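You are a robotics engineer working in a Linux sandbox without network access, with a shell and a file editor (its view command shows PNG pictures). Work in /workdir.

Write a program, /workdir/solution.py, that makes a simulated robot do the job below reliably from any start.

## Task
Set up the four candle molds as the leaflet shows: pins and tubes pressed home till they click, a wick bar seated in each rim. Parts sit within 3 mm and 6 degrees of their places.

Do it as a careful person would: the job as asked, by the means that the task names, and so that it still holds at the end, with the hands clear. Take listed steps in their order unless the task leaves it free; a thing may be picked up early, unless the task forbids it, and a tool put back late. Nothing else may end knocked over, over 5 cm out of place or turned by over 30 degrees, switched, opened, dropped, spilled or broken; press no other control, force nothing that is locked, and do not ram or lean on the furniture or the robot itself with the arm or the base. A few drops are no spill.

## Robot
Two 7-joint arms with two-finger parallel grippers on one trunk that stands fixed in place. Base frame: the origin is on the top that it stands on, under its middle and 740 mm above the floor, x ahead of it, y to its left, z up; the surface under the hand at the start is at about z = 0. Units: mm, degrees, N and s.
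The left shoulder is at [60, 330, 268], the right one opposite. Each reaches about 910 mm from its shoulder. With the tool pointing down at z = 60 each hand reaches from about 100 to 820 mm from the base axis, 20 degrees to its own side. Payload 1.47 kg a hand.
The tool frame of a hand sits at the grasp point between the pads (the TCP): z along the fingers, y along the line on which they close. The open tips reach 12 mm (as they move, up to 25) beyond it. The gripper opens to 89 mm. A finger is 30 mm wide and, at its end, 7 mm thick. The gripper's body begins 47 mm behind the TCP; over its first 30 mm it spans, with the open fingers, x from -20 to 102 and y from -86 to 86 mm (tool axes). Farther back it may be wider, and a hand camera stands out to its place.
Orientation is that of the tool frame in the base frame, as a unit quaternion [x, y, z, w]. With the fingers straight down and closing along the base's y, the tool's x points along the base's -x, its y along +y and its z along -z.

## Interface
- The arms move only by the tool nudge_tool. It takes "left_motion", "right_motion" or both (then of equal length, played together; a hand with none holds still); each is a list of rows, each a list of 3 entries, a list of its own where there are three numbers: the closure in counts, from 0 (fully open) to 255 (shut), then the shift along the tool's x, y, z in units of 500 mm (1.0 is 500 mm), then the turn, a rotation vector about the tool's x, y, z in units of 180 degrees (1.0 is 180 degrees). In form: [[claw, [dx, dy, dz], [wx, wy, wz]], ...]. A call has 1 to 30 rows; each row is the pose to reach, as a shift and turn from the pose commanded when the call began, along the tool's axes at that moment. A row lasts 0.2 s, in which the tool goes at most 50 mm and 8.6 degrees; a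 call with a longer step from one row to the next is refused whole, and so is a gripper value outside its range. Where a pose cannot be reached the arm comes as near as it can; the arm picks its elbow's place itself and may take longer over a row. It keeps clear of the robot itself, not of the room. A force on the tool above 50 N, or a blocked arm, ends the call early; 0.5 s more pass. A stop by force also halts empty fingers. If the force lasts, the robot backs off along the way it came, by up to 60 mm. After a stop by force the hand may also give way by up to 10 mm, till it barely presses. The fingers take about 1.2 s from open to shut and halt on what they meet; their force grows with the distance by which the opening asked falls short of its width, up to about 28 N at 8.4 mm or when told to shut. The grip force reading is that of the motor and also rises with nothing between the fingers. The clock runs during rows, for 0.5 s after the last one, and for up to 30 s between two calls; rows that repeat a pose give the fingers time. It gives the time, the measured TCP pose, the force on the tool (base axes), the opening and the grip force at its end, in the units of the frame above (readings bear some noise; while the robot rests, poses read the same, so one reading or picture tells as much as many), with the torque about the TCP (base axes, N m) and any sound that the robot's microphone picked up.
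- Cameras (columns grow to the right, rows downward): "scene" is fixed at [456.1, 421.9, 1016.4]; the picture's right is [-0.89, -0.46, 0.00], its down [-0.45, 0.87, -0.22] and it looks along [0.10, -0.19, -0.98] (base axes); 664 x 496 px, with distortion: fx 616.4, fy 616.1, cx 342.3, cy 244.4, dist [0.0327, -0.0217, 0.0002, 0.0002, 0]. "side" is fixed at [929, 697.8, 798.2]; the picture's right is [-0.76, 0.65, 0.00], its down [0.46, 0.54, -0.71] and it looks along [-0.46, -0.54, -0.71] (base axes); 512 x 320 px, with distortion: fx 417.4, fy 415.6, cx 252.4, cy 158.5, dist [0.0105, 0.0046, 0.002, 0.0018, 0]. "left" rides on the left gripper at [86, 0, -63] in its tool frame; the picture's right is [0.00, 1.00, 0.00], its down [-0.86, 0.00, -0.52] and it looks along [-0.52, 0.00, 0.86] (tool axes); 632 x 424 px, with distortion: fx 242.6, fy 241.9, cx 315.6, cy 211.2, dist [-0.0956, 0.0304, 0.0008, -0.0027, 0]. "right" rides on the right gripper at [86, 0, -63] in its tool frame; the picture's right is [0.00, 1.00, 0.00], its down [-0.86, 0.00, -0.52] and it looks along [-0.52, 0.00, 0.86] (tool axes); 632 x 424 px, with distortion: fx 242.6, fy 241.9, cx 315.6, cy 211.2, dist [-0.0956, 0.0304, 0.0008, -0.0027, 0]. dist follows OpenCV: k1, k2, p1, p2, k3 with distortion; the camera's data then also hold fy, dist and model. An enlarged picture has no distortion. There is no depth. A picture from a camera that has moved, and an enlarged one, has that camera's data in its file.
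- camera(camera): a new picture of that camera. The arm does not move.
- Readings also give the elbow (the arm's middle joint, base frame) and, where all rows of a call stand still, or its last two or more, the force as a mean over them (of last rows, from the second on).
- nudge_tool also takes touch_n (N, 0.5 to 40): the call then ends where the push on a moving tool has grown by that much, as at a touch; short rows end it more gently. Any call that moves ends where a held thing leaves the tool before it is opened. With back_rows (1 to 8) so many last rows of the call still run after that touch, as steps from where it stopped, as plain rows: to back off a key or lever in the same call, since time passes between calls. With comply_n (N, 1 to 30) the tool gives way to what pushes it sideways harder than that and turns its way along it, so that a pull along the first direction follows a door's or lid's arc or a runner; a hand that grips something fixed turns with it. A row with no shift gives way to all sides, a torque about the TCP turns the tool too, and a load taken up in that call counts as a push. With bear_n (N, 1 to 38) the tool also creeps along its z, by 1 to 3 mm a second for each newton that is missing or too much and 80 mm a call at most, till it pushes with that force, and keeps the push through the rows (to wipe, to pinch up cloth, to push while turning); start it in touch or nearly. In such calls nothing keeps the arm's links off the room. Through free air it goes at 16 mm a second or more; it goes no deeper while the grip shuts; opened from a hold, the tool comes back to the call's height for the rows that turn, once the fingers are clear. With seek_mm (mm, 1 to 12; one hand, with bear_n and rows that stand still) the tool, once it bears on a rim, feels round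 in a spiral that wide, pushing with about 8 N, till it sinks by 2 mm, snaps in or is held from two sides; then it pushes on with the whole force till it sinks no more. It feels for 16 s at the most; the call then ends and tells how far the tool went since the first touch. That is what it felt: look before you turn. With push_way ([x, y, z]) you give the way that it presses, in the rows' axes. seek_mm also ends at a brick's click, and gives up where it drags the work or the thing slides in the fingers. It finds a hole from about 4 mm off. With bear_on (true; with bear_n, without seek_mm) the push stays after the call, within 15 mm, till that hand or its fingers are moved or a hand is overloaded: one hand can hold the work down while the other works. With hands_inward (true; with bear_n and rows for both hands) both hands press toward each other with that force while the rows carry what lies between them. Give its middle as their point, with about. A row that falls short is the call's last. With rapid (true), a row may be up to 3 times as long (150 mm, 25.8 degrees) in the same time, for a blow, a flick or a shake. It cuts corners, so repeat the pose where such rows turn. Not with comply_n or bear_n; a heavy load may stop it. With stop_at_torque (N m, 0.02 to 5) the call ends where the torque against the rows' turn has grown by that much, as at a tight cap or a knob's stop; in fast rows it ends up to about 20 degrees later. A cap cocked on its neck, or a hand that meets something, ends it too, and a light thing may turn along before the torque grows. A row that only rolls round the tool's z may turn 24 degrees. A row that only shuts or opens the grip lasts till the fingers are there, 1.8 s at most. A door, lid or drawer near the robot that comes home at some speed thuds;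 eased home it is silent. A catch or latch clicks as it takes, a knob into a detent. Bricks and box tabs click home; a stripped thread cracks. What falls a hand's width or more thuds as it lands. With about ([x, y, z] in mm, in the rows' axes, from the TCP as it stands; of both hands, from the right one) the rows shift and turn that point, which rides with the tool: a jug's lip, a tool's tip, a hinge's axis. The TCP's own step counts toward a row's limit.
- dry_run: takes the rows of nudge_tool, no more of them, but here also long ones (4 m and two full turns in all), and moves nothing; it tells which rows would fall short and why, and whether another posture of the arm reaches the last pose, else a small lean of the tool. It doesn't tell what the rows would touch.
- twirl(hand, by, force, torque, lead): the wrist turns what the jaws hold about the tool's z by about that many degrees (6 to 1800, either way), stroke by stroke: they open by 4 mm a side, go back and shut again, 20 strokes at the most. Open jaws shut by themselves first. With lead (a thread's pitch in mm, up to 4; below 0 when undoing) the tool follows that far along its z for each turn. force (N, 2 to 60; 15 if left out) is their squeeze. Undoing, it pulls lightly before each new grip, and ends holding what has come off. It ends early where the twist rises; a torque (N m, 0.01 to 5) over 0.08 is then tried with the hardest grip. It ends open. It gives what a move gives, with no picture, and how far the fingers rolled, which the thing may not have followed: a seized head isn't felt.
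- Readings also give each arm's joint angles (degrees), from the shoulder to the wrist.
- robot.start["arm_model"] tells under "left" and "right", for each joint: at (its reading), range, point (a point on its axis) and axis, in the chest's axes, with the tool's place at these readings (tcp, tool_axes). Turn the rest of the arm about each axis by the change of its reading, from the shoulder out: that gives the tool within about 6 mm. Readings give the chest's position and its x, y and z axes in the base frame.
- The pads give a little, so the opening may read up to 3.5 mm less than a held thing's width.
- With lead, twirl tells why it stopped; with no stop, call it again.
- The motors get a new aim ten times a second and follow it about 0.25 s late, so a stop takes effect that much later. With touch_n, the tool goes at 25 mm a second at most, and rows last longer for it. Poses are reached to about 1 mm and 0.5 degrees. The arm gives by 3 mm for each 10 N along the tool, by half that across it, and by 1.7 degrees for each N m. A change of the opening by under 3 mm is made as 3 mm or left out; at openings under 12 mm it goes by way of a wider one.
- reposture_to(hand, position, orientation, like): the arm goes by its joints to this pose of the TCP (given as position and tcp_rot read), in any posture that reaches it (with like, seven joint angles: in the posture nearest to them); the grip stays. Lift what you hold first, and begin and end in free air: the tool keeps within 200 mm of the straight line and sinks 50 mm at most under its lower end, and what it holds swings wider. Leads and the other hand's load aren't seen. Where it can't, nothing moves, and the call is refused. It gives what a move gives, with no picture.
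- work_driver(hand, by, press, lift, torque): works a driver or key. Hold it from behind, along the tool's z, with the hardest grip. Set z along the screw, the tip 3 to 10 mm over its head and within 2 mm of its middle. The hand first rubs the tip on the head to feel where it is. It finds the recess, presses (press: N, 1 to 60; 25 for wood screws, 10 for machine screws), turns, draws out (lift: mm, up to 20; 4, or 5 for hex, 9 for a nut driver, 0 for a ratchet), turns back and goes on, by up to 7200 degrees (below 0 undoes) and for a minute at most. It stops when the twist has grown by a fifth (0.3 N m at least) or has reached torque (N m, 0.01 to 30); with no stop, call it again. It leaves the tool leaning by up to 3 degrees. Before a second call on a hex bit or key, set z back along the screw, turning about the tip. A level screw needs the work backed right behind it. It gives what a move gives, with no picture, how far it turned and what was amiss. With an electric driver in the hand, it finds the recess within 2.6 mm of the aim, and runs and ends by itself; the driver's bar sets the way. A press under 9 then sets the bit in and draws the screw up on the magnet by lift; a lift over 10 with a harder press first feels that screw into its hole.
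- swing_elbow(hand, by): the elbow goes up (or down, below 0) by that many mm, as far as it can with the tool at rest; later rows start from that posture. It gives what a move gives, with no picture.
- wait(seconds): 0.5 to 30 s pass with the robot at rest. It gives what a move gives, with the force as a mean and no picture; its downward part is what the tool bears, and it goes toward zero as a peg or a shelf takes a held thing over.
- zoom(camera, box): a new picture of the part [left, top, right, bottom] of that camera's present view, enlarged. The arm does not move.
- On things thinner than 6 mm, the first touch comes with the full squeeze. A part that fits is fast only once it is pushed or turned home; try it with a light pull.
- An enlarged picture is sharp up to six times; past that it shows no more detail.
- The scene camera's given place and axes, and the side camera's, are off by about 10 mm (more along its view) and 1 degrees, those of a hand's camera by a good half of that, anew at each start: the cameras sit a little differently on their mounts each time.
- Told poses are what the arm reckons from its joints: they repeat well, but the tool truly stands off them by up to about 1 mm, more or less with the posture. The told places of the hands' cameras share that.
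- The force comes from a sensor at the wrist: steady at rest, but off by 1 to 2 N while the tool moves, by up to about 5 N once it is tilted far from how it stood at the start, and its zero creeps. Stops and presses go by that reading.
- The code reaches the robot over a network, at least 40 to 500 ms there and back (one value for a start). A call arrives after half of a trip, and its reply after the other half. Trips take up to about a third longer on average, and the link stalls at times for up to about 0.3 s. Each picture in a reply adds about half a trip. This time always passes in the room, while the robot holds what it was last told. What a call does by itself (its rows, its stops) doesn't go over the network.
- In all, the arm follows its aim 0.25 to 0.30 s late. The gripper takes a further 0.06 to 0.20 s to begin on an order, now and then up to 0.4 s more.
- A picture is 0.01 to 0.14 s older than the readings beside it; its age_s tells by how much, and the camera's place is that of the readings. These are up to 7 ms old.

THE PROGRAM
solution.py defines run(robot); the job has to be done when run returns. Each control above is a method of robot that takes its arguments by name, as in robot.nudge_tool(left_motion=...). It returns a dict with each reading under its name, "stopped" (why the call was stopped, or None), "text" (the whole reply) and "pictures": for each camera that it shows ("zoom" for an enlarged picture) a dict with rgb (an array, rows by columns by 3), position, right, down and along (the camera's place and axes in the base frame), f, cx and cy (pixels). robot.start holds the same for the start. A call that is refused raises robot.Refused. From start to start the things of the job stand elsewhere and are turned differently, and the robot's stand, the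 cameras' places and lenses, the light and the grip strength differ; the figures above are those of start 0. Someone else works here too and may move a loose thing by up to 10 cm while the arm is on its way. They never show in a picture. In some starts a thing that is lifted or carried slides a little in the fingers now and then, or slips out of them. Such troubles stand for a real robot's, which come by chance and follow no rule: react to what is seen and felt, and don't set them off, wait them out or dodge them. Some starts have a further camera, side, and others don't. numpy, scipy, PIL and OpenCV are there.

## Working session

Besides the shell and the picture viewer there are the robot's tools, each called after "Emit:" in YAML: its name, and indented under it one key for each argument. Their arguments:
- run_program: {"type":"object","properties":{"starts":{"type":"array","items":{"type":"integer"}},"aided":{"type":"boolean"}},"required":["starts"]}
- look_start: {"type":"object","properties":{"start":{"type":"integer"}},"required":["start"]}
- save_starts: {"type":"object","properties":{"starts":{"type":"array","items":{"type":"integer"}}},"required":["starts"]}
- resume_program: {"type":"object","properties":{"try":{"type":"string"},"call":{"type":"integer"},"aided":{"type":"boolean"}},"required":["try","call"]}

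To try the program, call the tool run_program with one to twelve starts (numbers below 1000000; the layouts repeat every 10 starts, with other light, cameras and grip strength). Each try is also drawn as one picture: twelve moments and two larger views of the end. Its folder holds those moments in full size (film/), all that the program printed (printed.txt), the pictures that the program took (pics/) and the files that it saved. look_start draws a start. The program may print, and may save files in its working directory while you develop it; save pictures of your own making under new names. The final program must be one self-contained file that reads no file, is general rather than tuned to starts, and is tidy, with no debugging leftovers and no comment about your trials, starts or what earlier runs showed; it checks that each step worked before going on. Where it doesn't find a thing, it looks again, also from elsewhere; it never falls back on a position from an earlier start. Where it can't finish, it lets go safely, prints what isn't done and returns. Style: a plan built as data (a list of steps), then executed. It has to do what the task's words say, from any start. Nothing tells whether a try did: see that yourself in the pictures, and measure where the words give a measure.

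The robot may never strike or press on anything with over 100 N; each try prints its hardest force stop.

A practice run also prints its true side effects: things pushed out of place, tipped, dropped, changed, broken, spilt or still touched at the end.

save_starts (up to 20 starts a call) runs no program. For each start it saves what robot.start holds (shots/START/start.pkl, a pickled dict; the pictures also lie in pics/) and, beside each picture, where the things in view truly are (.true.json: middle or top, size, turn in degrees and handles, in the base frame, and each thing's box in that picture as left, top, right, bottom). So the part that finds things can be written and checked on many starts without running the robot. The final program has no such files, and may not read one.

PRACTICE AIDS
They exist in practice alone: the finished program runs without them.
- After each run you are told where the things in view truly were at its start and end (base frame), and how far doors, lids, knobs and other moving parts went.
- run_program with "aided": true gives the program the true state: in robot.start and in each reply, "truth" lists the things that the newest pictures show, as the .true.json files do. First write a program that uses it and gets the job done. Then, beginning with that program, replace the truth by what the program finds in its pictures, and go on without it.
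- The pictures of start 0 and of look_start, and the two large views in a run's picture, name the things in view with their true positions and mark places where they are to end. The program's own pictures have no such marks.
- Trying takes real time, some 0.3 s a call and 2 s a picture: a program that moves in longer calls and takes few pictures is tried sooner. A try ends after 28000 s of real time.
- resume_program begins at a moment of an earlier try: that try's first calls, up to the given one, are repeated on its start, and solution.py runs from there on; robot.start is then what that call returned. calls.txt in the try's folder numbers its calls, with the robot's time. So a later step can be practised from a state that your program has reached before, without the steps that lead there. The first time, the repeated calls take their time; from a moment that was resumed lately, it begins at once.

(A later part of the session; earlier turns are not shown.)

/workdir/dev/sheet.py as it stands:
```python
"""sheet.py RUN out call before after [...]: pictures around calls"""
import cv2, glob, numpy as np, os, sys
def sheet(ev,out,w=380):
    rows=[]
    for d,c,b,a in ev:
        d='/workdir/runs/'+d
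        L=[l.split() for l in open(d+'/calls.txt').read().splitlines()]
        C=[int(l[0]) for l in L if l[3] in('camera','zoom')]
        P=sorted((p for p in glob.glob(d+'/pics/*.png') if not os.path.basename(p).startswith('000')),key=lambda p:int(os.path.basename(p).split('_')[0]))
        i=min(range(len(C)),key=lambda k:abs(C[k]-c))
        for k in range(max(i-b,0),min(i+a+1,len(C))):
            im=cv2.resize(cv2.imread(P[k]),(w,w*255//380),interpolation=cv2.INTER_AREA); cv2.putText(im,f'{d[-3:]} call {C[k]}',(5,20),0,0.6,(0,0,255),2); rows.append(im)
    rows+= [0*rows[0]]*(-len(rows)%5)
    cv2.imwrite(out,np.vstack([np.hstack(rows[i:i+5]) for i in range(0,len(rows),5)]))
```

```bash
cd /workdir && cat dev/src/30_arm.py dev/src/40_hand.py
```

```text
# ---------------------------------------------------------------- the arm's model

LOWEST = np.array([-175.0, -116, -175, -3, -175, -95, -175])
HIGHEST = np.array([175.0, 118, 175, 181, 175, 178, 175])
EASY_POSTURE = np.array([0.0, 0, 0, 90, 0, 70, 0])
LINK_OFFSETS = np.array([[0, 0, 0], [0, 0, 0], [52.5, 0, 293], [-77.5, 0, 342.5],
                         [0, 0, 0], [-76, 0, 97], [0, 0, 149.8]])
# Balls that cover the left arm's links: joint, x, y, z, radius. The right arm is its mirror image.
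UPPER_ARM = [(0, 0, 0, -205, 60), (0, 0, 0, -135, 58), (0, 0, 0, -65, 60), (0, 0, 5, 0, 58),
             (1, 0, -45, 0, 56), (1, 0, -84, 0, 52), (1, 0, -86, 60, 46), (1, 0, -75, 115, 46),
             (1, 0, 0, 55, 60), (1, 0, 0, 100, 60), (1, 0, 0, 145, 60),
             (2, 0, 0, 195, 58), (2, 25, -5, 245, 54), (2, 52.5, -10, 293, 54)]
FOREARM = [(3, 0, 30, 0, 48), (3, 0, 68, 0, 46), (3, -35, 68, 45, 44), (3, -65, 62, 90, 44), (3, -38, 0, 52, 48),
           (3, -77.5, 5, 105, 48), (4, 0, 0, -170, 46), (4, 0, 15, -115, 46)]
WRIST = [(4, 0, 0, -60, 44), (4, 0, 58, -55, 34), (4, 0, 55, 0, 42),
         (5, 0, -5, 0, 44), (5, -40, 0, 0, 44), (5, -76, 0, -20, 46), (5, -76, 0, 30, 44), (5, -76, 0, 85, 46)]
LINK_BALLS = np.array(UPPER_ARM + FOREARM + WRIST)
FINGER_BALLS = 12


def fingertip(opening):
    """How far the tips reach beyond the TCP."""
    return float(np.interp(opening, [0, 25, 46, 60, 75, 89], [24.3, 24.5, 23, 20.5, 17, 12]))


def hand_balls(opening, closed=None):
    """Balls that cover the gripper, in the tool frame, pads first; with the tips as long as they get in closing."""
    tip, half = fingertip(closed or opening), opening / 2
    pads = [ball for x, y in itertools.product((1, -1), (1, -1)) for ball in (
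        (11 * x, y * (half + 4.5), tip - 4.5, 4.7), (8 * x, y * (half + 8), tip - 17, 8.5),
        (8 * x, y * (half + 8), tip - 33, 8.5))]
    body = [ball for y in (1, -1) for ball in (
        (0, y * (half + 14), tip - 52, 16), (0, y * (half / 2 + 47), tip - 80, 19),
        (0, y * 22, -82, 34), (0, y * 22, -120, 36))]
    return np.array(pads + body + [(-45, 0, -98, 24), (96, 0, -85, 27), (55, 0, -112, 15)])


def hand_solids(opening):
    """What of the gripper gets into its own camera's view, in the tool frame."""
    tip, half = fingertip(opening), opening / 2
    fingers = [solid for y in (1, -1) for solid in (
        box((0, y * (half + 5), tip - 21), (32, 10, 44)), box((0, y * (half + 10), tip - 30), (30, 16, 46)),
        box((0, y * (half + 22), tip - 62), (32, 34, 48)), box((0, y * (half / 2 + 45), tip - 80), (34, 56, 44)))]
    return fingers + [box((0, 0, -100), (60, 120, 108))]


def load_balls(shape, grip, count=5):
    """Balls that cover a held part, in the tool frame."""
    half = shape.solids[0].half
    axis, radius = (0, 10.0) if shape is BAR else (2, half[0] + 2)
    along = np.linspace(-1, 1, count)[:, None] * (half[axis] - 0.4 * radius) * np.eye(3)[axis]
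    return np.c_[place(grip, along), np.full(count, radius)]


def gap(balls, radii, obstacles):
    """The least distance between each set of balls and the obstacles, counted up to 60 mm."""
    least = np.full(balls.shape[:-1], 60.0)
    radii = np.broadcast_to(radii, least.shape)
    bottom = balls[..., 2] - radii
    for solid in obstacles:
        low = bottom < solid.top + 30
        least[low] = np.minimum(least[low], solid.distance(balls[low]) - radii[low])
    return least.min(-1)


class Arm:
    """The kinematics of one arm. Postures are arrays of seven joint readings."""

    def __init__(self, side):
        self.outward = 1 if side == "left" else -1
        self.shoulder = np.array([60.0, 330.0 * self.outward, 268.0])
        self.signs = np.array([-1.0, 1, -1, 1, -1, 1, -1]) if side == "left" else np.ones(7)

    def frames(self, postures):
        """The frames of the seven joints, then the tool's."""
        angles, pose, frames = np.asarray(postures) * self.signs, frame(self.shoulder), []
        for joint, offset in enumerate(LINK_OFFSETS):
            frames.append(pose @ turn("zy"[joint % 2], angles[..., joint]))
            pose = frames[-1] @ frame(offset)
        return np.stack(frames + [pose @ turn("z", 180)], -3)

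    def tool(self, postures):
        return self.frames(postures)[..., 7, :, :]

    def postures(self, pose):
        """The postures that put the tool at a pose, for each few degrees of the last joint."""
        last = np.arange(-171.0, 172, 3) * self.signs[6]
        wrist = pose @ turn("z", 180) @ frame(-LINK_OFFSETS[6]) @ turn("z", -last) @ frame(-LINK_OFFSETS[5])
        reach = wrist[:, :3, 3] - self.shoulder
        upper, lower = LINK_OFFSETS[2], LINK_OFFSETS[3]
        bend = ((reach ** 2).sum(1) - upper @ upper - lower @ lower) / (2 * norm(upper) * norm(lower))
        near = np.abs(bend) <= 1
        last, wrist, reach = last[near], wrist[near, :3, :3], reach[near]
        fourth = np.degrees(np.arccos(bend[near]) + np.arctan2(*upper[::2]) - np.arctan2(*lower[::2]))
        span = upper + turn("y", fourth)[:, :3, :3] @ lower
        slant = np.degrees(np.arctan2(span[:, 0], span[:, 2]))
        reach = reach / norm(reach, axis=1, keepdims=True)
        hinge = (wrist[:, :, 1] * reach).sum(1)
        across = wrist[:, :, 1] - hinge[:, None] * reach
        size = norm(across, axis=1) + 1e-9
        across, swing = across / size[:, None], -hinge / (np.tan(np.radians(fourth - slant)) * size)
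        found = []
        for elbow, shoulder in itertools.product((1, -1), (1, -1)):
            sideways = elbow * np.sqrt(np.clip(1 - swing ** 2, 0, 1))
            x = swing[:, None] * across + sideways[:, None] * np.cross(reach, across)
            third = np.stack([x, np.cross(reach, x), reach], -1) @ turn("y", -slant)[:, :3, :3]
            rest = (third @ turn("y", fourth)[:, :3, :3]).swapaxes(1, 2) @ wrist
            angles = np.degrees([
                np.arctan2(shoulder * third[:, 1, 2], shoulder * third[:, 0, 2]),
                shoulder * np.arccos(np.clip(third[:, 2, 2], -1, 1)),
                np.arctan2(shoulder * third[:, 2, 1], -shoulder * third[:, 2, 0]), np.radians(fourth),
                np.arctan2(-rest[:, 0, 1], rest[:, 1, 1]), np.arctan2(-rest[:, 2, 0], rest[:, 2, 2]),
                np.radians(last)]).T * self.signs
            found.append(angles[np.abs(swing) <= 1])
        found = np.vstack(found)
        return found[self.slack(found) > 0]

    @staticmethod
    def slack(postures):
        """How far the postures stay from the joints' limits, and from an elbow folded shut."""
        return np.minimum(np.minimum(postures - LOWEST, HIGHEST - postures).min(-1) - 4, 168 - postures[..., 3])

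    def follow(self, postures, pose, steps=4):
        """The postures that a straight move of the tool to a pose ends in, and which of them get there."""
        for left in [*range(steps, 0, -1), 1, 1]:
            frames = self.frames(postures)
            tool, axes = frames[:, 7], np.stack([frames[:, j, :3, 2 - j % 2] for j in range(7)], 1)
            axes = axes * self.signs[:, None]
            jacobian = np.concatenate([np.cross(axes, tool[:, None, :3, 3] - frames[:, :7, :3, 3]), axes * 200], 2)
            spin = Rotation.from_matrix(pose[..., :3, :3] @ tool[:, :3, :3].swapaxes(1, 2)).as_rotvec()
            error = np.c_[pose[..., :3, 3] - tool[:, :3, 3], spin * 200]
            effort = np.linalg.solve(jacobian.swapaxes(1, 2) @ jacobian + np.eye(6), error[..., None] / left)
            postures = postures + np.degrees(jacobian @ effort)[..., 0]
        return postures, (norm(error, axis=1) < 1) & (self.slack(postures) > 0)

    def balls(self, postures, tool_balls):
        frames = self.frames(postures)
        links = frames[..., LINK_BALLS[:, 0].astype(int), :3, :]
        offsets = LINK_BALLS[:, 1:4] * (1, self.outward, 1)
        centres = np.einsum("...ij,...j->...i", links[..., :3], offsets) + links[..., 3]
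        return (np.concatenate([centres, place(frames[..., 7, :, :], tool_balls[:, :3])], -2),
                np.r_[LINK_BALLS[:, 4], tool_balls[:, 3]])

    def clearance(self, postures, tool_balls, obstacles):
        """The room to spare, after a margin that is widest for the forearm and none for the pads."""
        balls, radii = self.balls(postures, tool_balls)
        elbow, wrist, tool, body = np.cumsum([len(UPPER_ARM), len(FOREARM), len(WRIST), FINGER_BALLS])
        margins = np.repeat([1, 10, 0, 4], np.diff([0, elbow, tool, body, len(radii)]))
        room = gap(balls[..., 4:, :], (radii + margins)[4:], obstacles)
        for inner, outer in ((slice(0, elbow), slice(wrist + 1, None)), (slice(elbow, wrist - 1), slice(body, None))):
            apart = norm(balls[..., inner, None, :] - balls[..., None, outer, :], axis=-1)
            room = np.minimum(room, (apart - radii[inner, None] - radii[outer] - 12).min((-1, -2)))
        return room

    def swing(self, posture, obstacles):
        """The range through which the first joint can turn before the shoulder's housing meets something."""
        angles = np.arange(-180.0, 181, 3)
        balls, radii = self.balls(np.outer(np.r_[posture[0], angles], np.eye(7)[0]), np.zeros((0, 4)))
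        room = gap(balls[:, 4:6], radii[4:6] + 20, obstacles)
        blocked = angles[room[1:] < min(room[0] - 3, 0)]
        return blocked[blocked < posture[0]].max(initial=-180), blocked[blocked > posture[0]].min(initial=180)

    def route(self, start, end, tool_balls, obstacles):
        """Postures that lead from start to end with straight, free lines between them."""
        ends = np.array([start, end])
        allowed = self.clearance(ends, tool_balls, obstacles) - 3

        def stretch(origin, target):
            """The postures along a line for as long as it is free, and whether that is all of it."""
            postures = np.linspace(origin, target, int(np.abs(target - origin).max() / 2) + 2)
            away = np.abs(postures[:, None] - ends).max(2)
            least = np.minimum((allowed + 0.15 * away).min(1), 10)
            blocked = self.clearance(postures, tool_balls, obstacles) < least
            return (postures[:blocked.argmax()], False) if blocked.any() else (postures, True)

        def grow(tree, target):
            path = tree[norm([path[-1] - target for path in tree], axis=1).argmin()]
            postures, arrived = stretch(path[-1], target)
            tree += [path + [posture] for posture in postures[:0:-8][::-1]]
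            return tree[-1], arrived

        if stretch(start, end)[1]:
            return [end]
        trees = [[start]], [[end]]
        for attempt in range(700):
            which = attempt % 2
            if attempt < 8:
                target = self.follow(ends[[which]], raised(self.tool(ends[which]), 30 + 25 * attempt), 8)[0][0]
            else:
                target = start + RANDOM.random() * (end - start) + RANDOM.normal(size=7) * min(10 + attempt / 2, 70)
            near, _ = grow(trees[which], np.clip(target, LOWEST + 5, HIGHEST - (5, 5, 5, 14, 5, 5, 5)))
            far, joined = grow(trees[1 - which], near[-1])
            if joined:
                break
        else:
            raise Setback("no free way for the arm")
        path = (near + far[-2::-1])[::1 - 2 * which]
        for _ in range(4):
            dense = np.vstack([np.linspace(a, b, 5)[:-1] for a, b in zip(path, path[1:])] + [end])[::-1]
            path, index = [dense[0]], 0
            while index < len(dense) - 1:
                index = next((later for later in range(len(dense) - 1, index + 1, -1)
                              if stretch(dense[index], dense[later])[1]), index + 1)
                path.append(dense[index])
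            end = path[-1]
        return path[1:]


# ---------------------------------------------------------------- moving and sensing

class Link:
    """The robot, with its latest readings and a count of the clicks that it has heard."""

    def __init__(self, robot):
        self.robot, self.readings, self.clicks = robot, robot.start, 0

    def call(self, control, **arguments):
        reply = getattr(self.robot, control)(**arguments)
        if "left_position" in reply:
            self.readings = reply
        heard = [line for line in reply["text"].splitlines() if line.startswith("heard")]
        self.clicks += any("snap" in line or "click" in line for line in heard)
        return reply


class Hand:
    """One arm with its gripper and camera. load is the held part and grip its pose in the tool frame."""

    def __init__(self, link, side):
        self.link, self.side, self.arm = link, side, Arm(side)
        self.claw, self.load, self.grip, self.grasp = 0, None, None, None
        picture = link.robot.start["pictures"][side]
        self.first_view = View(picture)
        self.mount = inverse(self.pose) @ self.first_view.told
        self.fix, self.calibrated = np.eye(4), False

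    def reading(self, name):
        return np.array(self.link.readings[f"{self.side}_{name}"], float)

    @property
    def pose(self):
        return frame(self.reading("position"), Rotation.from_quat(self.reading("tcp_rot")).as_matrix())

    @property
    def posture(self):
        return self.reading("joint angles")

    @property
    def opening(self):
        return float(self.reading("gripper_width"))

    def tool_balls(self):
        balls = hand_balls(self.opening)
        return np.vstack([balls, load_balls(self.load.shape, self.grip)]) if self.load else balls

    def body(self):
        """The whole arm as cubes, for the other arm to avoid and for cameras to ignore."""
        centres, radii = self.arm.balls(self.posture, self.tool_balls()[FINGER_BALLS:])
        return [box(centre, [1.8 * radius] * 3) for centre, radius in zip(centres, radii)]

    def checked(self, reply):
        """Raises if the held part is gone or the hand ran into something; tells whether the call was stopped."""
        if self.load:
            self.load.pose = self.pose @ self.grip
            if self.opening < {PIN: 2.5, BAR: 8}.get(self.load.shape, 40):
                self.load.lost, self.load = True, None
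                raise Setback("the part slipped out of the fingers")
        return bool(reply["stopped"])

    def nudge(self, change, step=20.0, rest=1, **options):
        """Shifts and turns the tool by a change given in base axes; tells whether it was stopped."""
        axes = self.pose[:3, :3]
        offset, spin = change[:3] @ axes, change[3:] @ axes
        count = int(np.clip(np.ceil(max(norm(offset) / step, norm(spin) / 6)), 1, 30 - rest))
        rows = [[self.claw, (offset * share / 500).tolist(), (spin * share / 180).tolist()]
                for share in np.minimum(np.arange(1, count + rest + 1) / count, 1)]
        try:
            return self.checked(self.link.call("nudge_tool", **{f"{self.side}_motion": rows}, **options))
        except self.link.robot.Refused as refusal:
            raise Setback(f"a move was refused: {refusal}") from None

    def move(self, pose, step=20.0):
        """A straight move through free air."""
        for attempt in range(3):
            stopped = self.nudge(difference(self.pose, pose), step)
            if stopped and norm(self.reading("wrist_force")) > 15:
                break
            if not stopped and (attempt or norm(difference(self.pose, pose)[:3]) < 4):
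                return
        raise Setback("the hand met something on its way")

    def settle(self, pose, within=0.3):
        """Takes out what the joints' friction leaves of the way to a pose."""
        for _ in range(4):
            error = difference(self.pose, pose)
            if norm(error[:2]) < within and abs(error[2]) < 1 and norm(error[3:]) < 0.3:
                return
            self.nudge(error, rest=2)

    def feel(self, pose, force=5.0, step=5.0):
        """A straight move that ends at a touch; tells whether it touched."""
        return self.nudge(difference(self.pose, pose), step, touch_n=force)

    def bear(self, force):
        """Pushes along the fingers with a force, giving way sideways so that nothing is shoved aside."""
        self.nudge(np.zeros(6), rest=4, bear_n=force, comply_n=1)

    def set_opening(self, width):
        self.claw = round(np.interp(width, [0, 6, 18.9, 32.8, 44, 57.1, 72.1, 88.7],
                                    [255, 240, 200, 160, 128, 90, 50, 0]))
        for _ in range(2):
            if abs(self.opening - width) < 1.5 or not self.nudge(np.zeros(6), rest=0):
                return

    def release(self, width):
        self.load = None
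        self.set_opening(width)

    def travel(self, end, obstacles):
        """Goes to a posture by the joints, in legs short enough for the arm to take them straight."""
        for corner in self.arm.route(self.posture, end, self.tool_balls(), obstacles):
            start = self.posture
            count = int(np.abs(corner - start).max() / 45) + 1
            for posture in np.linspace(start, corner, count + 1)[1:]:
                self.leg(posture)

    def leg(self, posture):
        pose, way = self.arm.tool(posture), np.abs(posture - self.posture).max()
        if way < 0.5:
            return
        try:
            reply = self.link.call("reposture_to", hand=self.side, position=pose[:3, 3].tolist(), like=posture.tolist(),
                                   orientation=Rotation.from_matrix(pose[:3, :3]).as_quat().tolist())
        except self.link.robot.Refused:
            if way < 12:
                return self.move(pose)
            self.leg((self.posture + posture) / 2)
            if np.abs(posture - self.posture).max() > 0.8 * way:
                raise Setback("the arm does not take the planned way") from None
            return self.leg(posture)
        if self.checked(reply) and norm(difference(self.pose, pose)[:3]) > 5:
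            raise Setback("the arm met something on its way")

    def look(self, around=None, margin=12.0):
        """A picture from rest; given points, an enlarged one of the part that holds them."""
        self.checked(self.link.call("wait", seconds=0.5))
        if around is None:
            picture = self.link.call("camera", camera=self.side)["pictures"][self.side]
        else:
            picture = self.link.call("zoom", camera=self.side, box=self.window(around, margin))["pictures"]["zoom"]
        view = View(picture, self.fix, [solid.at(self.pose) for solid in hand_solids(self.opening)])
        view.tool, view.told = self.pose, self.pose @ self.mount
        return view

    def window(self, points, margin):
        lens = self.first_view
        pixels = lens.project(place(lens.told @ inverse(self.pose @ self.mount @ self.fix), points))
        low, high = pixels.min(0) - margin, pixels.max(0) + margin
        half = np.clip(((high - low) / lens.size).max(), 0.2, 1) * lens.size / 2
        middle = np.clip((low + high) / 2, half, lens.size - half)
        return np.r_[np.ceil(middle - half), np.floor(middle + half)].astype(int).tolist()

    def gauge_load(self, view):
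        """Corrects the grip by where a view shows the held part, which may have slid between the pads."""
        shape, expected = self.load.shape, view.tool @ self.grip
        if shape is PIN:
            x, y = tip_slip(view, expected)
            log('tip', round(x, 1), round(y, 1))
            self.grip = shift(y=y) @ turn("y", np.degrees(x / 107)) @ self.grip
            return
        pose, score = max((fit(shape, expected, [view], [4 * wide, 1, 3 * wide, 0.7, 4 * wide, 0.7],
                               axes=view.tool[:3, :3]) for wide in (1, 2.5)), key=lambda result: result[1])
        log('in hand', (difference(expected, pose).reshape(2, 3) @ view.tool[:3, :3]).ravel(), round(score, 2))
        if score > 0.35:
            self.grip = inverse(view.tool) @ pose
```

```bash
cd /workdir && cat dev/src/10_geometry.py | sed -n 1,234p
```

```text
"""Sets up the four candle molds: pins, tall tubes, short tubes, then wick bars.

Poses are 4 x 4 matrices in the base frame; lengths are mm and angles degrees.
"""
import itertools
from collections import namedtuple
from contextlib import suppress
from copy import copy
from functools import cached_property

import cv2
import numpy as np
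from scipy import ndimage
from scipy.optimize import least_squares
from scipy.spatial.transform import Rotation

RANDOM = np.random.default_rng(1)


class Setback(Exception):
    """An attempt did not work out; the step may look again and retry."""


# ---------------------------------------------------------------- geometry

def frame(position=(0, 0, 0), axes=np.eye(3)):
    pose = np.eye(4)
    pose[:3, :3], pose[:3, 3] = axes, position
    return pose


def shift(x=0.0, y=0.0, z=0.0):
    return frame((x, y, z))


def turn(axis, angle):
    """A turn about x, y or z; an array of angles gives an array of poses."""
    i, j = {"x": (1, 2), "y": (2, 0), "z": (0, 1)}[axis]
    angle = np.radians(angle)
    pose = np.tile(np.eye(4), np.shape(angle) + (1, 1))
    pose[..., i, i] = pose[..., j, j] = np.cos(angle)
    pose[..., j, i] = np.sin(angle)
    pose[..., i, j] = -np.sin(angle)
    return pose


def place(pose, points):
    """The points, given in the pose's frame, in the frame around it."""
    return points @ pose[..., :3, :3].swapaxes(-1, -2) + pose[..., None, :3, 3]


def displaced(pose, change, axes=np.eye(3)):
    """The pose shifted by change[:3] and turned by change[3:], both along the given axes."""
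    change = np.asarray(change, float)
    result = np.tile(pose, change.shape[:-1] + (1, 1))
    spin = Rotation.from_rotvec(change[..., 3:] @ axes.T, degrees=True).as_matrix()
    result[..., :3, :3] = spin @ pose[:3, :3]
    result[..., :3, 3] += change[..., :3] @ axes.T
    return result


def difference(start, end):
    """The shift and the rotation vector, in base axes, that lead from start to end."""
    spin = Rotation.from_matrix(end[:3, :3] @ start[:3, :3].T).as_rotvec(degrees=True)
    return np.r_[end[:3, 3] - start[:3, 3], spin]


def alike(first, second):
    """Whether two poses lie within about 20 mm and 12 degrees of each other."""
    return norm(first[:3, 3] - second[:3, 3]) < 20 and norm(first[:3, :3] - second[:3, :3]) < 0.3


def raised(pose, height):
    return shift(z=height) @ pose


def heading(vector):
    return np.degrees(np.arctan2(vector[1], vector[0]))


def lean(vector):
    """The angle between a unit vector and straight up."""
    return np.degrees(np.arccos(np.clip(vector[2], -1, 1)))


norm = np.linalg.norm
inverse = np.linalg.inv
UPRIGHT, DOWNWARD = np.eye(4), turn("y", 180)
CORNERS = np.array(list(itertools.product((1, -1), repeat=3)))


class Solid:
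    """A box, or a cylinder along its z, with a round bore along its z if one is given."""

    def __init__(self, pose, half, cylinder=False, bore=0.0):
        self.pose, self.half = pose, np.array(half, float)
        self.cylinder, self.bore = cylinder, bore

    def at(self, pose):
        return Solid(pose @ self.pose, self.half, self.cylinder, self.bore)

    def grown(self, growth):
        return Solid(self.pose, self.half + growth, self.cylinder)

    def local(self, points):
        return (points - self.pose[:3, 3]) @ self.pose[:3, :3]

    @cached_property
    def top(self):
        x, y, z = np.abs(self.pose[2, :3]) * self.half
        return self.pose[2, 3] + z + (np.hypot(x, y) if self.cylinder else x + y)

    @property
    def bottom(self):
        return 2 * self.pose[2, 3] - self.top

    def distance(self, points):
        """The signed distance of the points from the surface."""
        x, y, z = np.moveaxis(np.abs(self.local(points)), -1, 0)
        if self.cylinder:
            x = np.hypot(x, y) - self.half[0]
            y = np.minimum(x, 0)
        else:
            x, y = x - self.half[0], y - self.half[1]
        z = z - self.half[2]
        outside = np.sqrt(np.maximum(x, 0) ** 2 + np.maximum(y, 0) ** 2 + np.maximum(z, 0) ** 2)
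        return outside + np.minimum(np.maximum(np.maximum(x, y), z), 0)

    def hides(self, points, eye, growth=0.0):
        """Which of the points the solid hides from the eye."""
        start, half = self.local(points), np.maximum(self.half + growth, 0.01)
        way = self.local(eye) - start + 1e-9
        near, far = (-half * np.sign(way) - start) / way, (half * np.sign(way) - start) / way
        near, far = np.maximum(near.max(-1), 0), np.minimum(far.min(-1), 1)
        if self.cylinder:
            square = (way[..., :2] ** 2).sum(-1)
            closest = np.clip(-(start[..., :2] * way[..., :2]).sum(-1) / square, near, far)
            return (near < far) & (norm(start[..., :2] + closest[..., None] * way[..., :2], axis=-1) < half[0])
        return near < far

    def edges(self, eye, spacing):
        """Points on the edges and on the outline seen from the eye, with their directions."""
        points, ways = [], []

        def line(middle, axis):
            count = max(2, round(2 * self.half[axis] / spacing))
            along = ((np.arange(count) + 0.5) / count * 2 - 1) * self.half[axis]
            ways.append(np.tile(np.eye(3)[axis], (count, 1)))
            points.append(middle + along[:, None] * ways[-1])

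        def circle(radius, z):
            angle = np.linspace(0, 2 * np.pi, max(10, round(2 * np.pi * radius / spacing)), endpoint=False)
            points.append(np.c_[radius * np.cos(angle), radius * np.sin(angle), z + 0 * angle])
            ways.append(np.c_[-np.sin(angle), np.cos(angle), 0 * angle])

        eye, radius = self.local(eye), self.half[0]
        if self.bore:
            circle(self.bore, np.copysign(self.half[2], eye[2]))
        if self.cylinder:
            circle(radius, self.half[2])
            circle(radius, -self.half[2])
            if np.hypot(*eye[:2]) > radius:
                for side in (1, -1):
                    angle = np.arctan2(eye[1], eye[0]) + side * np.arccos(radius / np.hypot(*eye[:2]))
                    line(radius * np.array([np.cos(angle), np.sin(angle), 0]), 2)
        else:
            for axis, a, b in itertools.product(range(3), (1, -1), (1, -1)):
                line(self.half * np.roll([0, a, b], axis), axis)
        return place(self.pose, np.vstack(points)), np.vstack(ways) @ self.pose[:3, :3].T


def box(middle, size, bore=0.0):
    return Solid(frame(middle), np.divide(size, 2), bore=bore)


def cylinder(radius, low, high, x=0.0, y=0.0, bore=0.0):
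    return Solid(shift(x, y, (low + high) / 2), (radius, radius, (high - low) / 2), True, bore)


# ---------------------------------------------------------------- the kit

class Shape:
    """What a thing looks like: its solids, and how densely its edges are sampled."""

    def __init__(self, name, spacing, *solids):
        self.name, self.spacing, self.solids = name, spacing, solids
        self.length = 2 * solids[0].half[2]


class Thing:
    """A shape at a pose. slot is the mold that a part is in; a lost part has to be looked for.

    refused are the molds that did not take it. Once a tube has been overturned, its z is the end that belongs up.
    """

    def __init__(self, shape, pose, lost=False):
        self.shape, self.pose, self.slot, self.lost = shape, pose, None, lost
        self.refused, self.overturned = set(), 0

    def follow(self, found):
        """Moves to where the thing was found. What is known of a tube's ends holds unless it has tumbled."""
        along = found.pose[:3, 2] @ self.pose[:3, 2]
        if found.shape is not self.shape or abs(along) < 0.7 or norm(found.middle - self.middle) > 110:
            self.refused, self.overturned = set(), 0
        self.shape, self.pose = found.shape, found.pose @ (DOWNWARD if along < 0 and found.shape in TUBES else UPRIGHT)

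    @property
    def middle(self):
        return self.pose[:3, 3]

    @property
    def solids(self):
        return [solid.at(self.pose) for solid in self.shape.solids]

    @property
    def corners(self):
        return np.vstack([place(solid.pose, CORNERS * solid.half) for solid in self.solids])


MAT_TOP, PLATE_TOP, BASE_TOP, PIN_TOP = 8.0, 24.0, 36.0, 139.0
SLOTS = (-117.0, -39.0, 39.0, 117.0)
PIN_HOLES = [(u, -84.0) for u in (-215.0, -255.0, -295.0, -335.0)]
TUBE_RADIUS, BAR_WIDTH = 23.0, 18.0

PIN = Shape("wick pin", 4, cylinder(2, -57.5, 57.5))
TALL = Shape("tall tube", 4, cylinder(TUBE_RADIUS, -45, 45, bore=20))
SHORT = Shape("short tube", 4, cylinder(TUBE_RADIUS, -30, 30, bore=20))
BAR = Shape("wick bar", 2.5, box((0, 0, 2), (56, BAR_WIDTH, 10), bore=3), box((0, 0, -5), (36, BAR_WIDTH, 4)))
BASE = Shape("base", 3, cylinder(19, PLATE_TOP, BASE_TOP, bore=4.5))
RACK = Shape("rack", 7, *(cylinder(19, PLATE_TOP + 0.3, BASE_TOP, x=u) for u in SLOTS),
             box((0, 0, 16), (320, 90, 16)))
BOARD = Shape("board", 12, box((0, 0, 4), (760, 300, MAT_TOP)), box((-275, -84, 21), (160, 30, 26)))
LEAFLET = Shape("leaflet", 12, Solid(shift(0, 28.5, 132.5) @ turn("x", 27), (210, 1.5, 149)))
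TUBES = (TALL, SHORT)
```

```bash
cd /workdir && head -3 runs/045_start325/calls.txt | cut -c1-400; awk '$4=="camera"' runs/045_start325/calls.txt | cut -c1-120 | head -70; echo; tail -50 runs/045_start321/calls.txt | cut -c1-200
```

```text
1 1.9 s reposture_to
2 3.5 s reposture_to
3 5.4 s reposture_to
10 15.8 s camera
14 20.5 s camera
17 23.8 s camera
22 30.5 s camera
26 36.1 s camera
31 44.4 s camera
35 49.0 s camera
39 53.9 s camera
48 68.4 s camera
52 73.2 s camera
56 102.2 s camera
66 118.3 s camera
114 213.7 s camera
118 218.9 s camera
139 263.7 s camera
145 271.9 s camera
148 277.4 s camera
152 282.6 s camera
155 293.0 s camera
159 298.1 s camera
162 309.5 s camera
167 316.6 s camera
170 327.5 s camera
174 333.5 s camera
178 345.3 s camera
183 352.1 s camera
415 747.9 s camera
422 758.9 s camera
611 1075.4 s camera
616 1081.7 s camera
621 1092.0 s camera
629 1103.2 s camera
634 1114.4 s camera
641 1123.7 s camera
645 1134.7 s camera
651 1144.3 s camera
656 1153.2 s camera
663 1163.1 s camera
668 1173.9 s camera
673 1180.2 s camera
677 1185.8 s camera
683 1193.9 s camera
688 1203.0 s camera
694 1211.0 s camera
698 1219.8 s camera
705 1229.3 s camera
709 1239.5 s camera
717 1251.8 s camera
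724 1264.0 s camera
728 1268.9 s camera
731 1278.1 s camera
736 1284.9 s camera
741 1296.2 s camera
749 1308.6 s camera
754 1320.5 s camera
759 1327.4 s camera
763 1335.5 s camera
772 1350.3 s camera
783 1368.9 s camera
788 1376.1 s camera
792 1386.1 s camera
798 1394.5 s camera
801 1402.8 s camera
806 1409.7 s camera
810 1418.4 s camera
816 1427.5 s camera
819 1434.9 s camera
827 1447.4 s camera
831 1458.5 s camera
835 1463.7 s camera

799 1286.8 s nudge_tool
800 1288.1 s nudge_tool
801 1292.9 s nudge_tool
802 1294.2 s nudge_tool
803 1295.6 s nudge_tool
804 1296.7 s wait
805 1296.9 s zoom
806 1298.3 s reposture_to
807 1300.6 s reposture_to
808 1302.4 s nudge_tool
809 1303.5 s wait
810 1303.7 s zoom
811 1305.6 s nudge_tool
812 1308.5 s nudge_tool
813 1310.1 s nudge_tool
814 1311.6 s nudge_tool
815 1313.5 s nudge_tool
816 1315.0 s reposture_to
817 1316.3 s nudge_tool
818 1317.5 s wait
819 1317.7 s zoom
820 1319.4 s nudge_tool
821 1320.8 s nudge_tool
822 1322.1 s nudge_tool
823 1323.4 s nudge_tool
824 1324.7 s nudge_tool
825 1329.5 s nudge_tool
826 1330.8 s nudge_tool
827 1332.2 s nudge_tool
828 1333.3 s wait
829 1333.5 s zoom
830 1335.0 s reposture_to
831 1336.7 s reposture_to
832 1338.4 s reposture_to
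833 1340.0 s reposture_to
834 1341.8 s nudge_tool
835 1342.9 s wait
836 1343.1 s zoom
837 1345.7 s nudge_tool
838 1347.4 s reposture_to
839 1349.1 s reposture_to
840 1350.4 s nudge_tool
841 1351.6 s wait
842 1351.7 s camera
843 1353.7 s reposture_to
844 1354.9 s wait
845 1355.1 s camera
846 1359.0 s reposture_to
847 1360.7 s reposture_to
848 1362.5 s reposture_to
```

```bash
cd /workdir && sed -n 570,616p runs/045_start325/calls.txt | tr '\n' ';'; cd dev && python -c "
from sheet import *
sheet([('045_start325',611,12,2)],'x.png')
sheet([('045_start321',842,3,1)],'y.png',w=380)
"
```

```text
570 1006.0 s nudge_tool;571 1007.3 s nudge_tool;572 1008.7 s nudge_tool;573 1010.1 s nudge_tool;574 1012.9 s nudge_tool;575 1016.1 s nudge_tool;576 1019.0 s reposture_to;577 1021.0 s nudge_tool;578 1022.2 s wait;579 1022.4 s zoom;580 1023.9 s nudge_tool;581 1029.3 s nudge_tool;582 1030.9 s nudge_tool;583 1032.1 s nudge_tool;584 1033.4 s nudge_tool;585 1034.8 s nudge_tool;586 1036.2 s nudge_tool;587 1037.5 s nudge_tool;588 1040.3 s nudge_tool;589 1041.7 s nudge_tool;590 1042.8 s nudge_tool;591 1044.2 s nudge_tool;592 1045.5 s nudge_tool;593 1046.9 s nudge_tool;594 1048.3 s nudge_tool;595 1050.0 s nudge_tool;596 1051.8 s nudge_tool;597 1053.6 s nudge_tool;598 1056.0 s nudge_tool;599 1057.5 s nudge_tool;600 1058.6 s nudge_tool;601 1060.2 s nudge_tool;602 1064.1 s reposture_to;603 1065.9 s nudge_tool;604 1067.1 s wait;605 1067.3 s zoom;606 1069.8 s nudge_tool;607 1071.4 s reposture_to;608 1073.0 s reposture_to;609 1073.9 s nudge_tool;610 1075.2 s wait;611 1075.4 s camera;612 1077.4 s reposture_to;613 1079.2 s reposture_to;614 1080.2 s nudge_tool;615 1081.5 s wait;616 1081.7 s camera;
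```

View /workdir/dev/x.png

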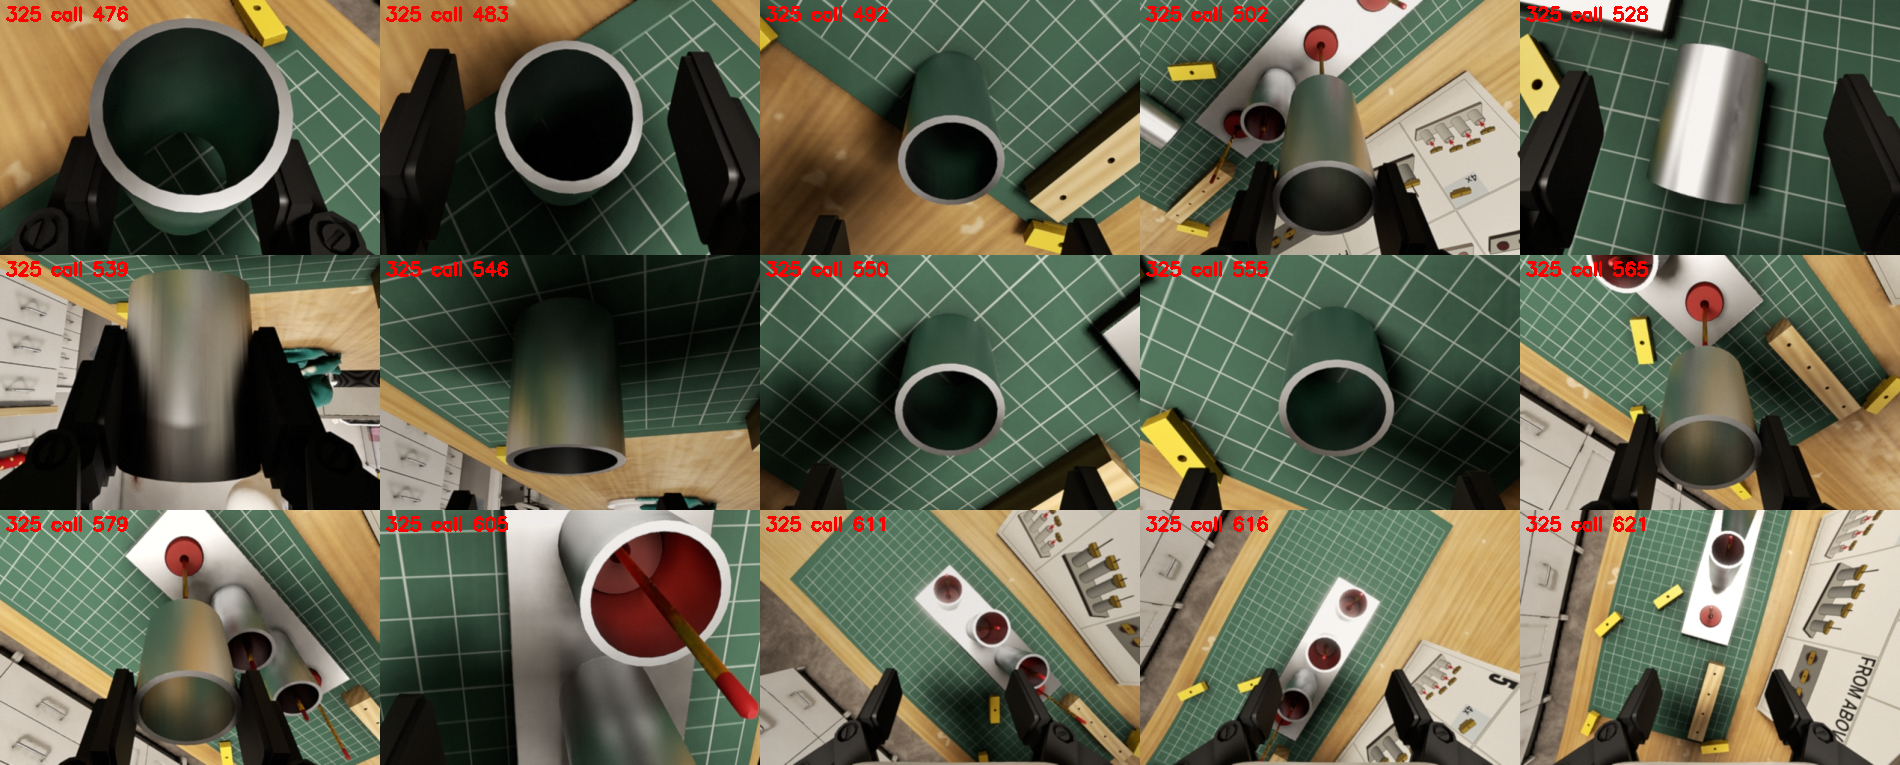

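View /workdir/dev/y.png

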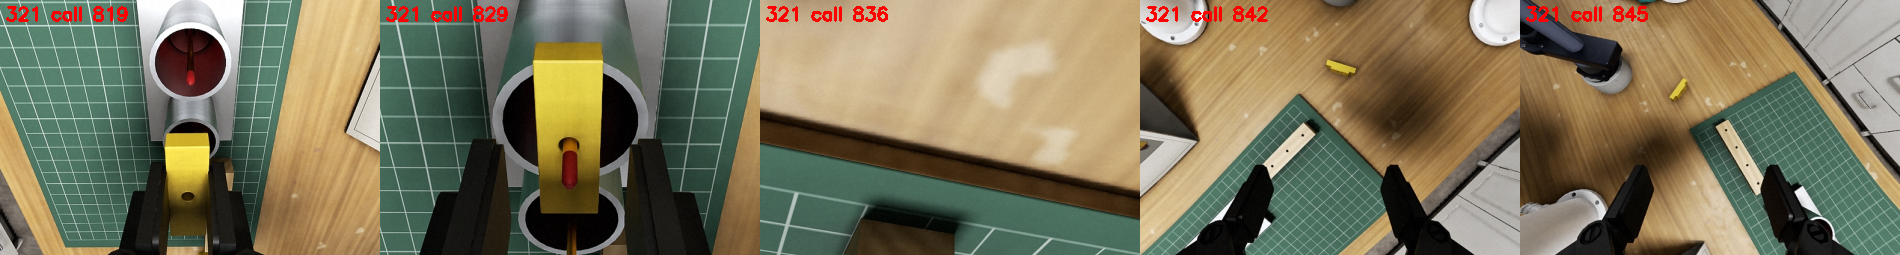

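```bash
cd /workdir && sed -n 66,150p runs/045_start325/calls.txt | tr '\n' ';'; ls runs/045_start325/film; cd dev && python -c "
from sheet import *
sheet([('045_start325',139,11,8)],'x.png')
"
```

```text
66 118.3 s camera;67 129.2 s reposture_to;68 130.9 s reposture_to;69 132.6 s reposture_to;70 134.3 s reposture_to;71 136.0 s reposture_to;72 137.6 s nudge_tool;73 138.8 s wait;74 139.0 s zoom;75 141.0 s nudge_tool;76 144.0 s nudge_tool;77 145.6 s nudge_tool;78 148.1 s nudge_tool;79 150.1 s nudge_tool;80 153.0 s reposture_to;81 155.2 s reposture_to;82 156.6 s reposture_to;83 157.8 s wait;84 158.1 s zoom;85 159.6 s nudge_tool;86 162.0 s nudge_tool;87 163.6 s nudge_tool;88 164.9 s nudge_tool;89 166.5 s nudge_tool;90 167.7 s wait;91 168.0 s zoom;92 176.4 s reposture_to;93 178.1 s reposture_to;94 179.8 s reposture_to;95 181.4 s reposture_to;96 183.2 s reposture_to;97 184.7 s reposture_to;98 186.4 s reposture_to;99 187.8 s nudge_tool;100 189.0 s wait;101 189.2 s zoom;102 192.7 s nudge_tool;103 195.7 s nudge_tool;104 197.2 s nudge_tool;105 199.5 s nudge_tool;106 201.6 s nudge_tool;107 203.7 s nudge_tool;108 205.7 s reposture_to;109 207.2 s reposture_to;110 208.6 s reposture_to;111 210.0 s reposture_to;112 212.2 s nudge_tool;113 213.4 s wait;114 213.7 s camera;115 215.7 s reposture_to;116 217.5 s reposture_to;117 218.7 s wait;118 218.9 s camera;119 228.8 s reposture_to;120 230.4 s reposture_to;121 232.1 s reposture_to;122 233.7 s reposture_to;123 235.4 s reposture_to;124 236.4 s nudge_tool;125 237.6 s wait;126 237.8 s zoom;127 241.8 s nudge_tool;128 243.0 s nudge_tool;129 246.0 s nudge_tool;130 247.6 s nudge_tool;131 249.9 s nudge_tool;132 251.9 s nudge_tool;133 254.7 s reposture_to;134 256.4 s nudge_tool;135 258.2 s reposture_to;136 259.9 s reposture_to;137 262.2 s nudge_tool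;138 263.5 s wait;139 263.7 s camera;140 265.7 s reposture_to;141 267.3 s reposture_to;142 268.9 s reposture_to;143 270.5 s reposture_to;144 271.7 s wait;145 271.9 s camera;146 276.0 s reposture_to;147 277.2 s wait;148 277.4 s camera;149 279.4 s reposture_to;150 281.1 s reposture_to;00_0s.png
01_44s.png
02_144s.png
03_242s.png
04_384s.png
05_728s.png
06_900s.png
07_1237s.png
08_1521s.png
09_1871s.png
10_2558s.png
11_2760s.png
```

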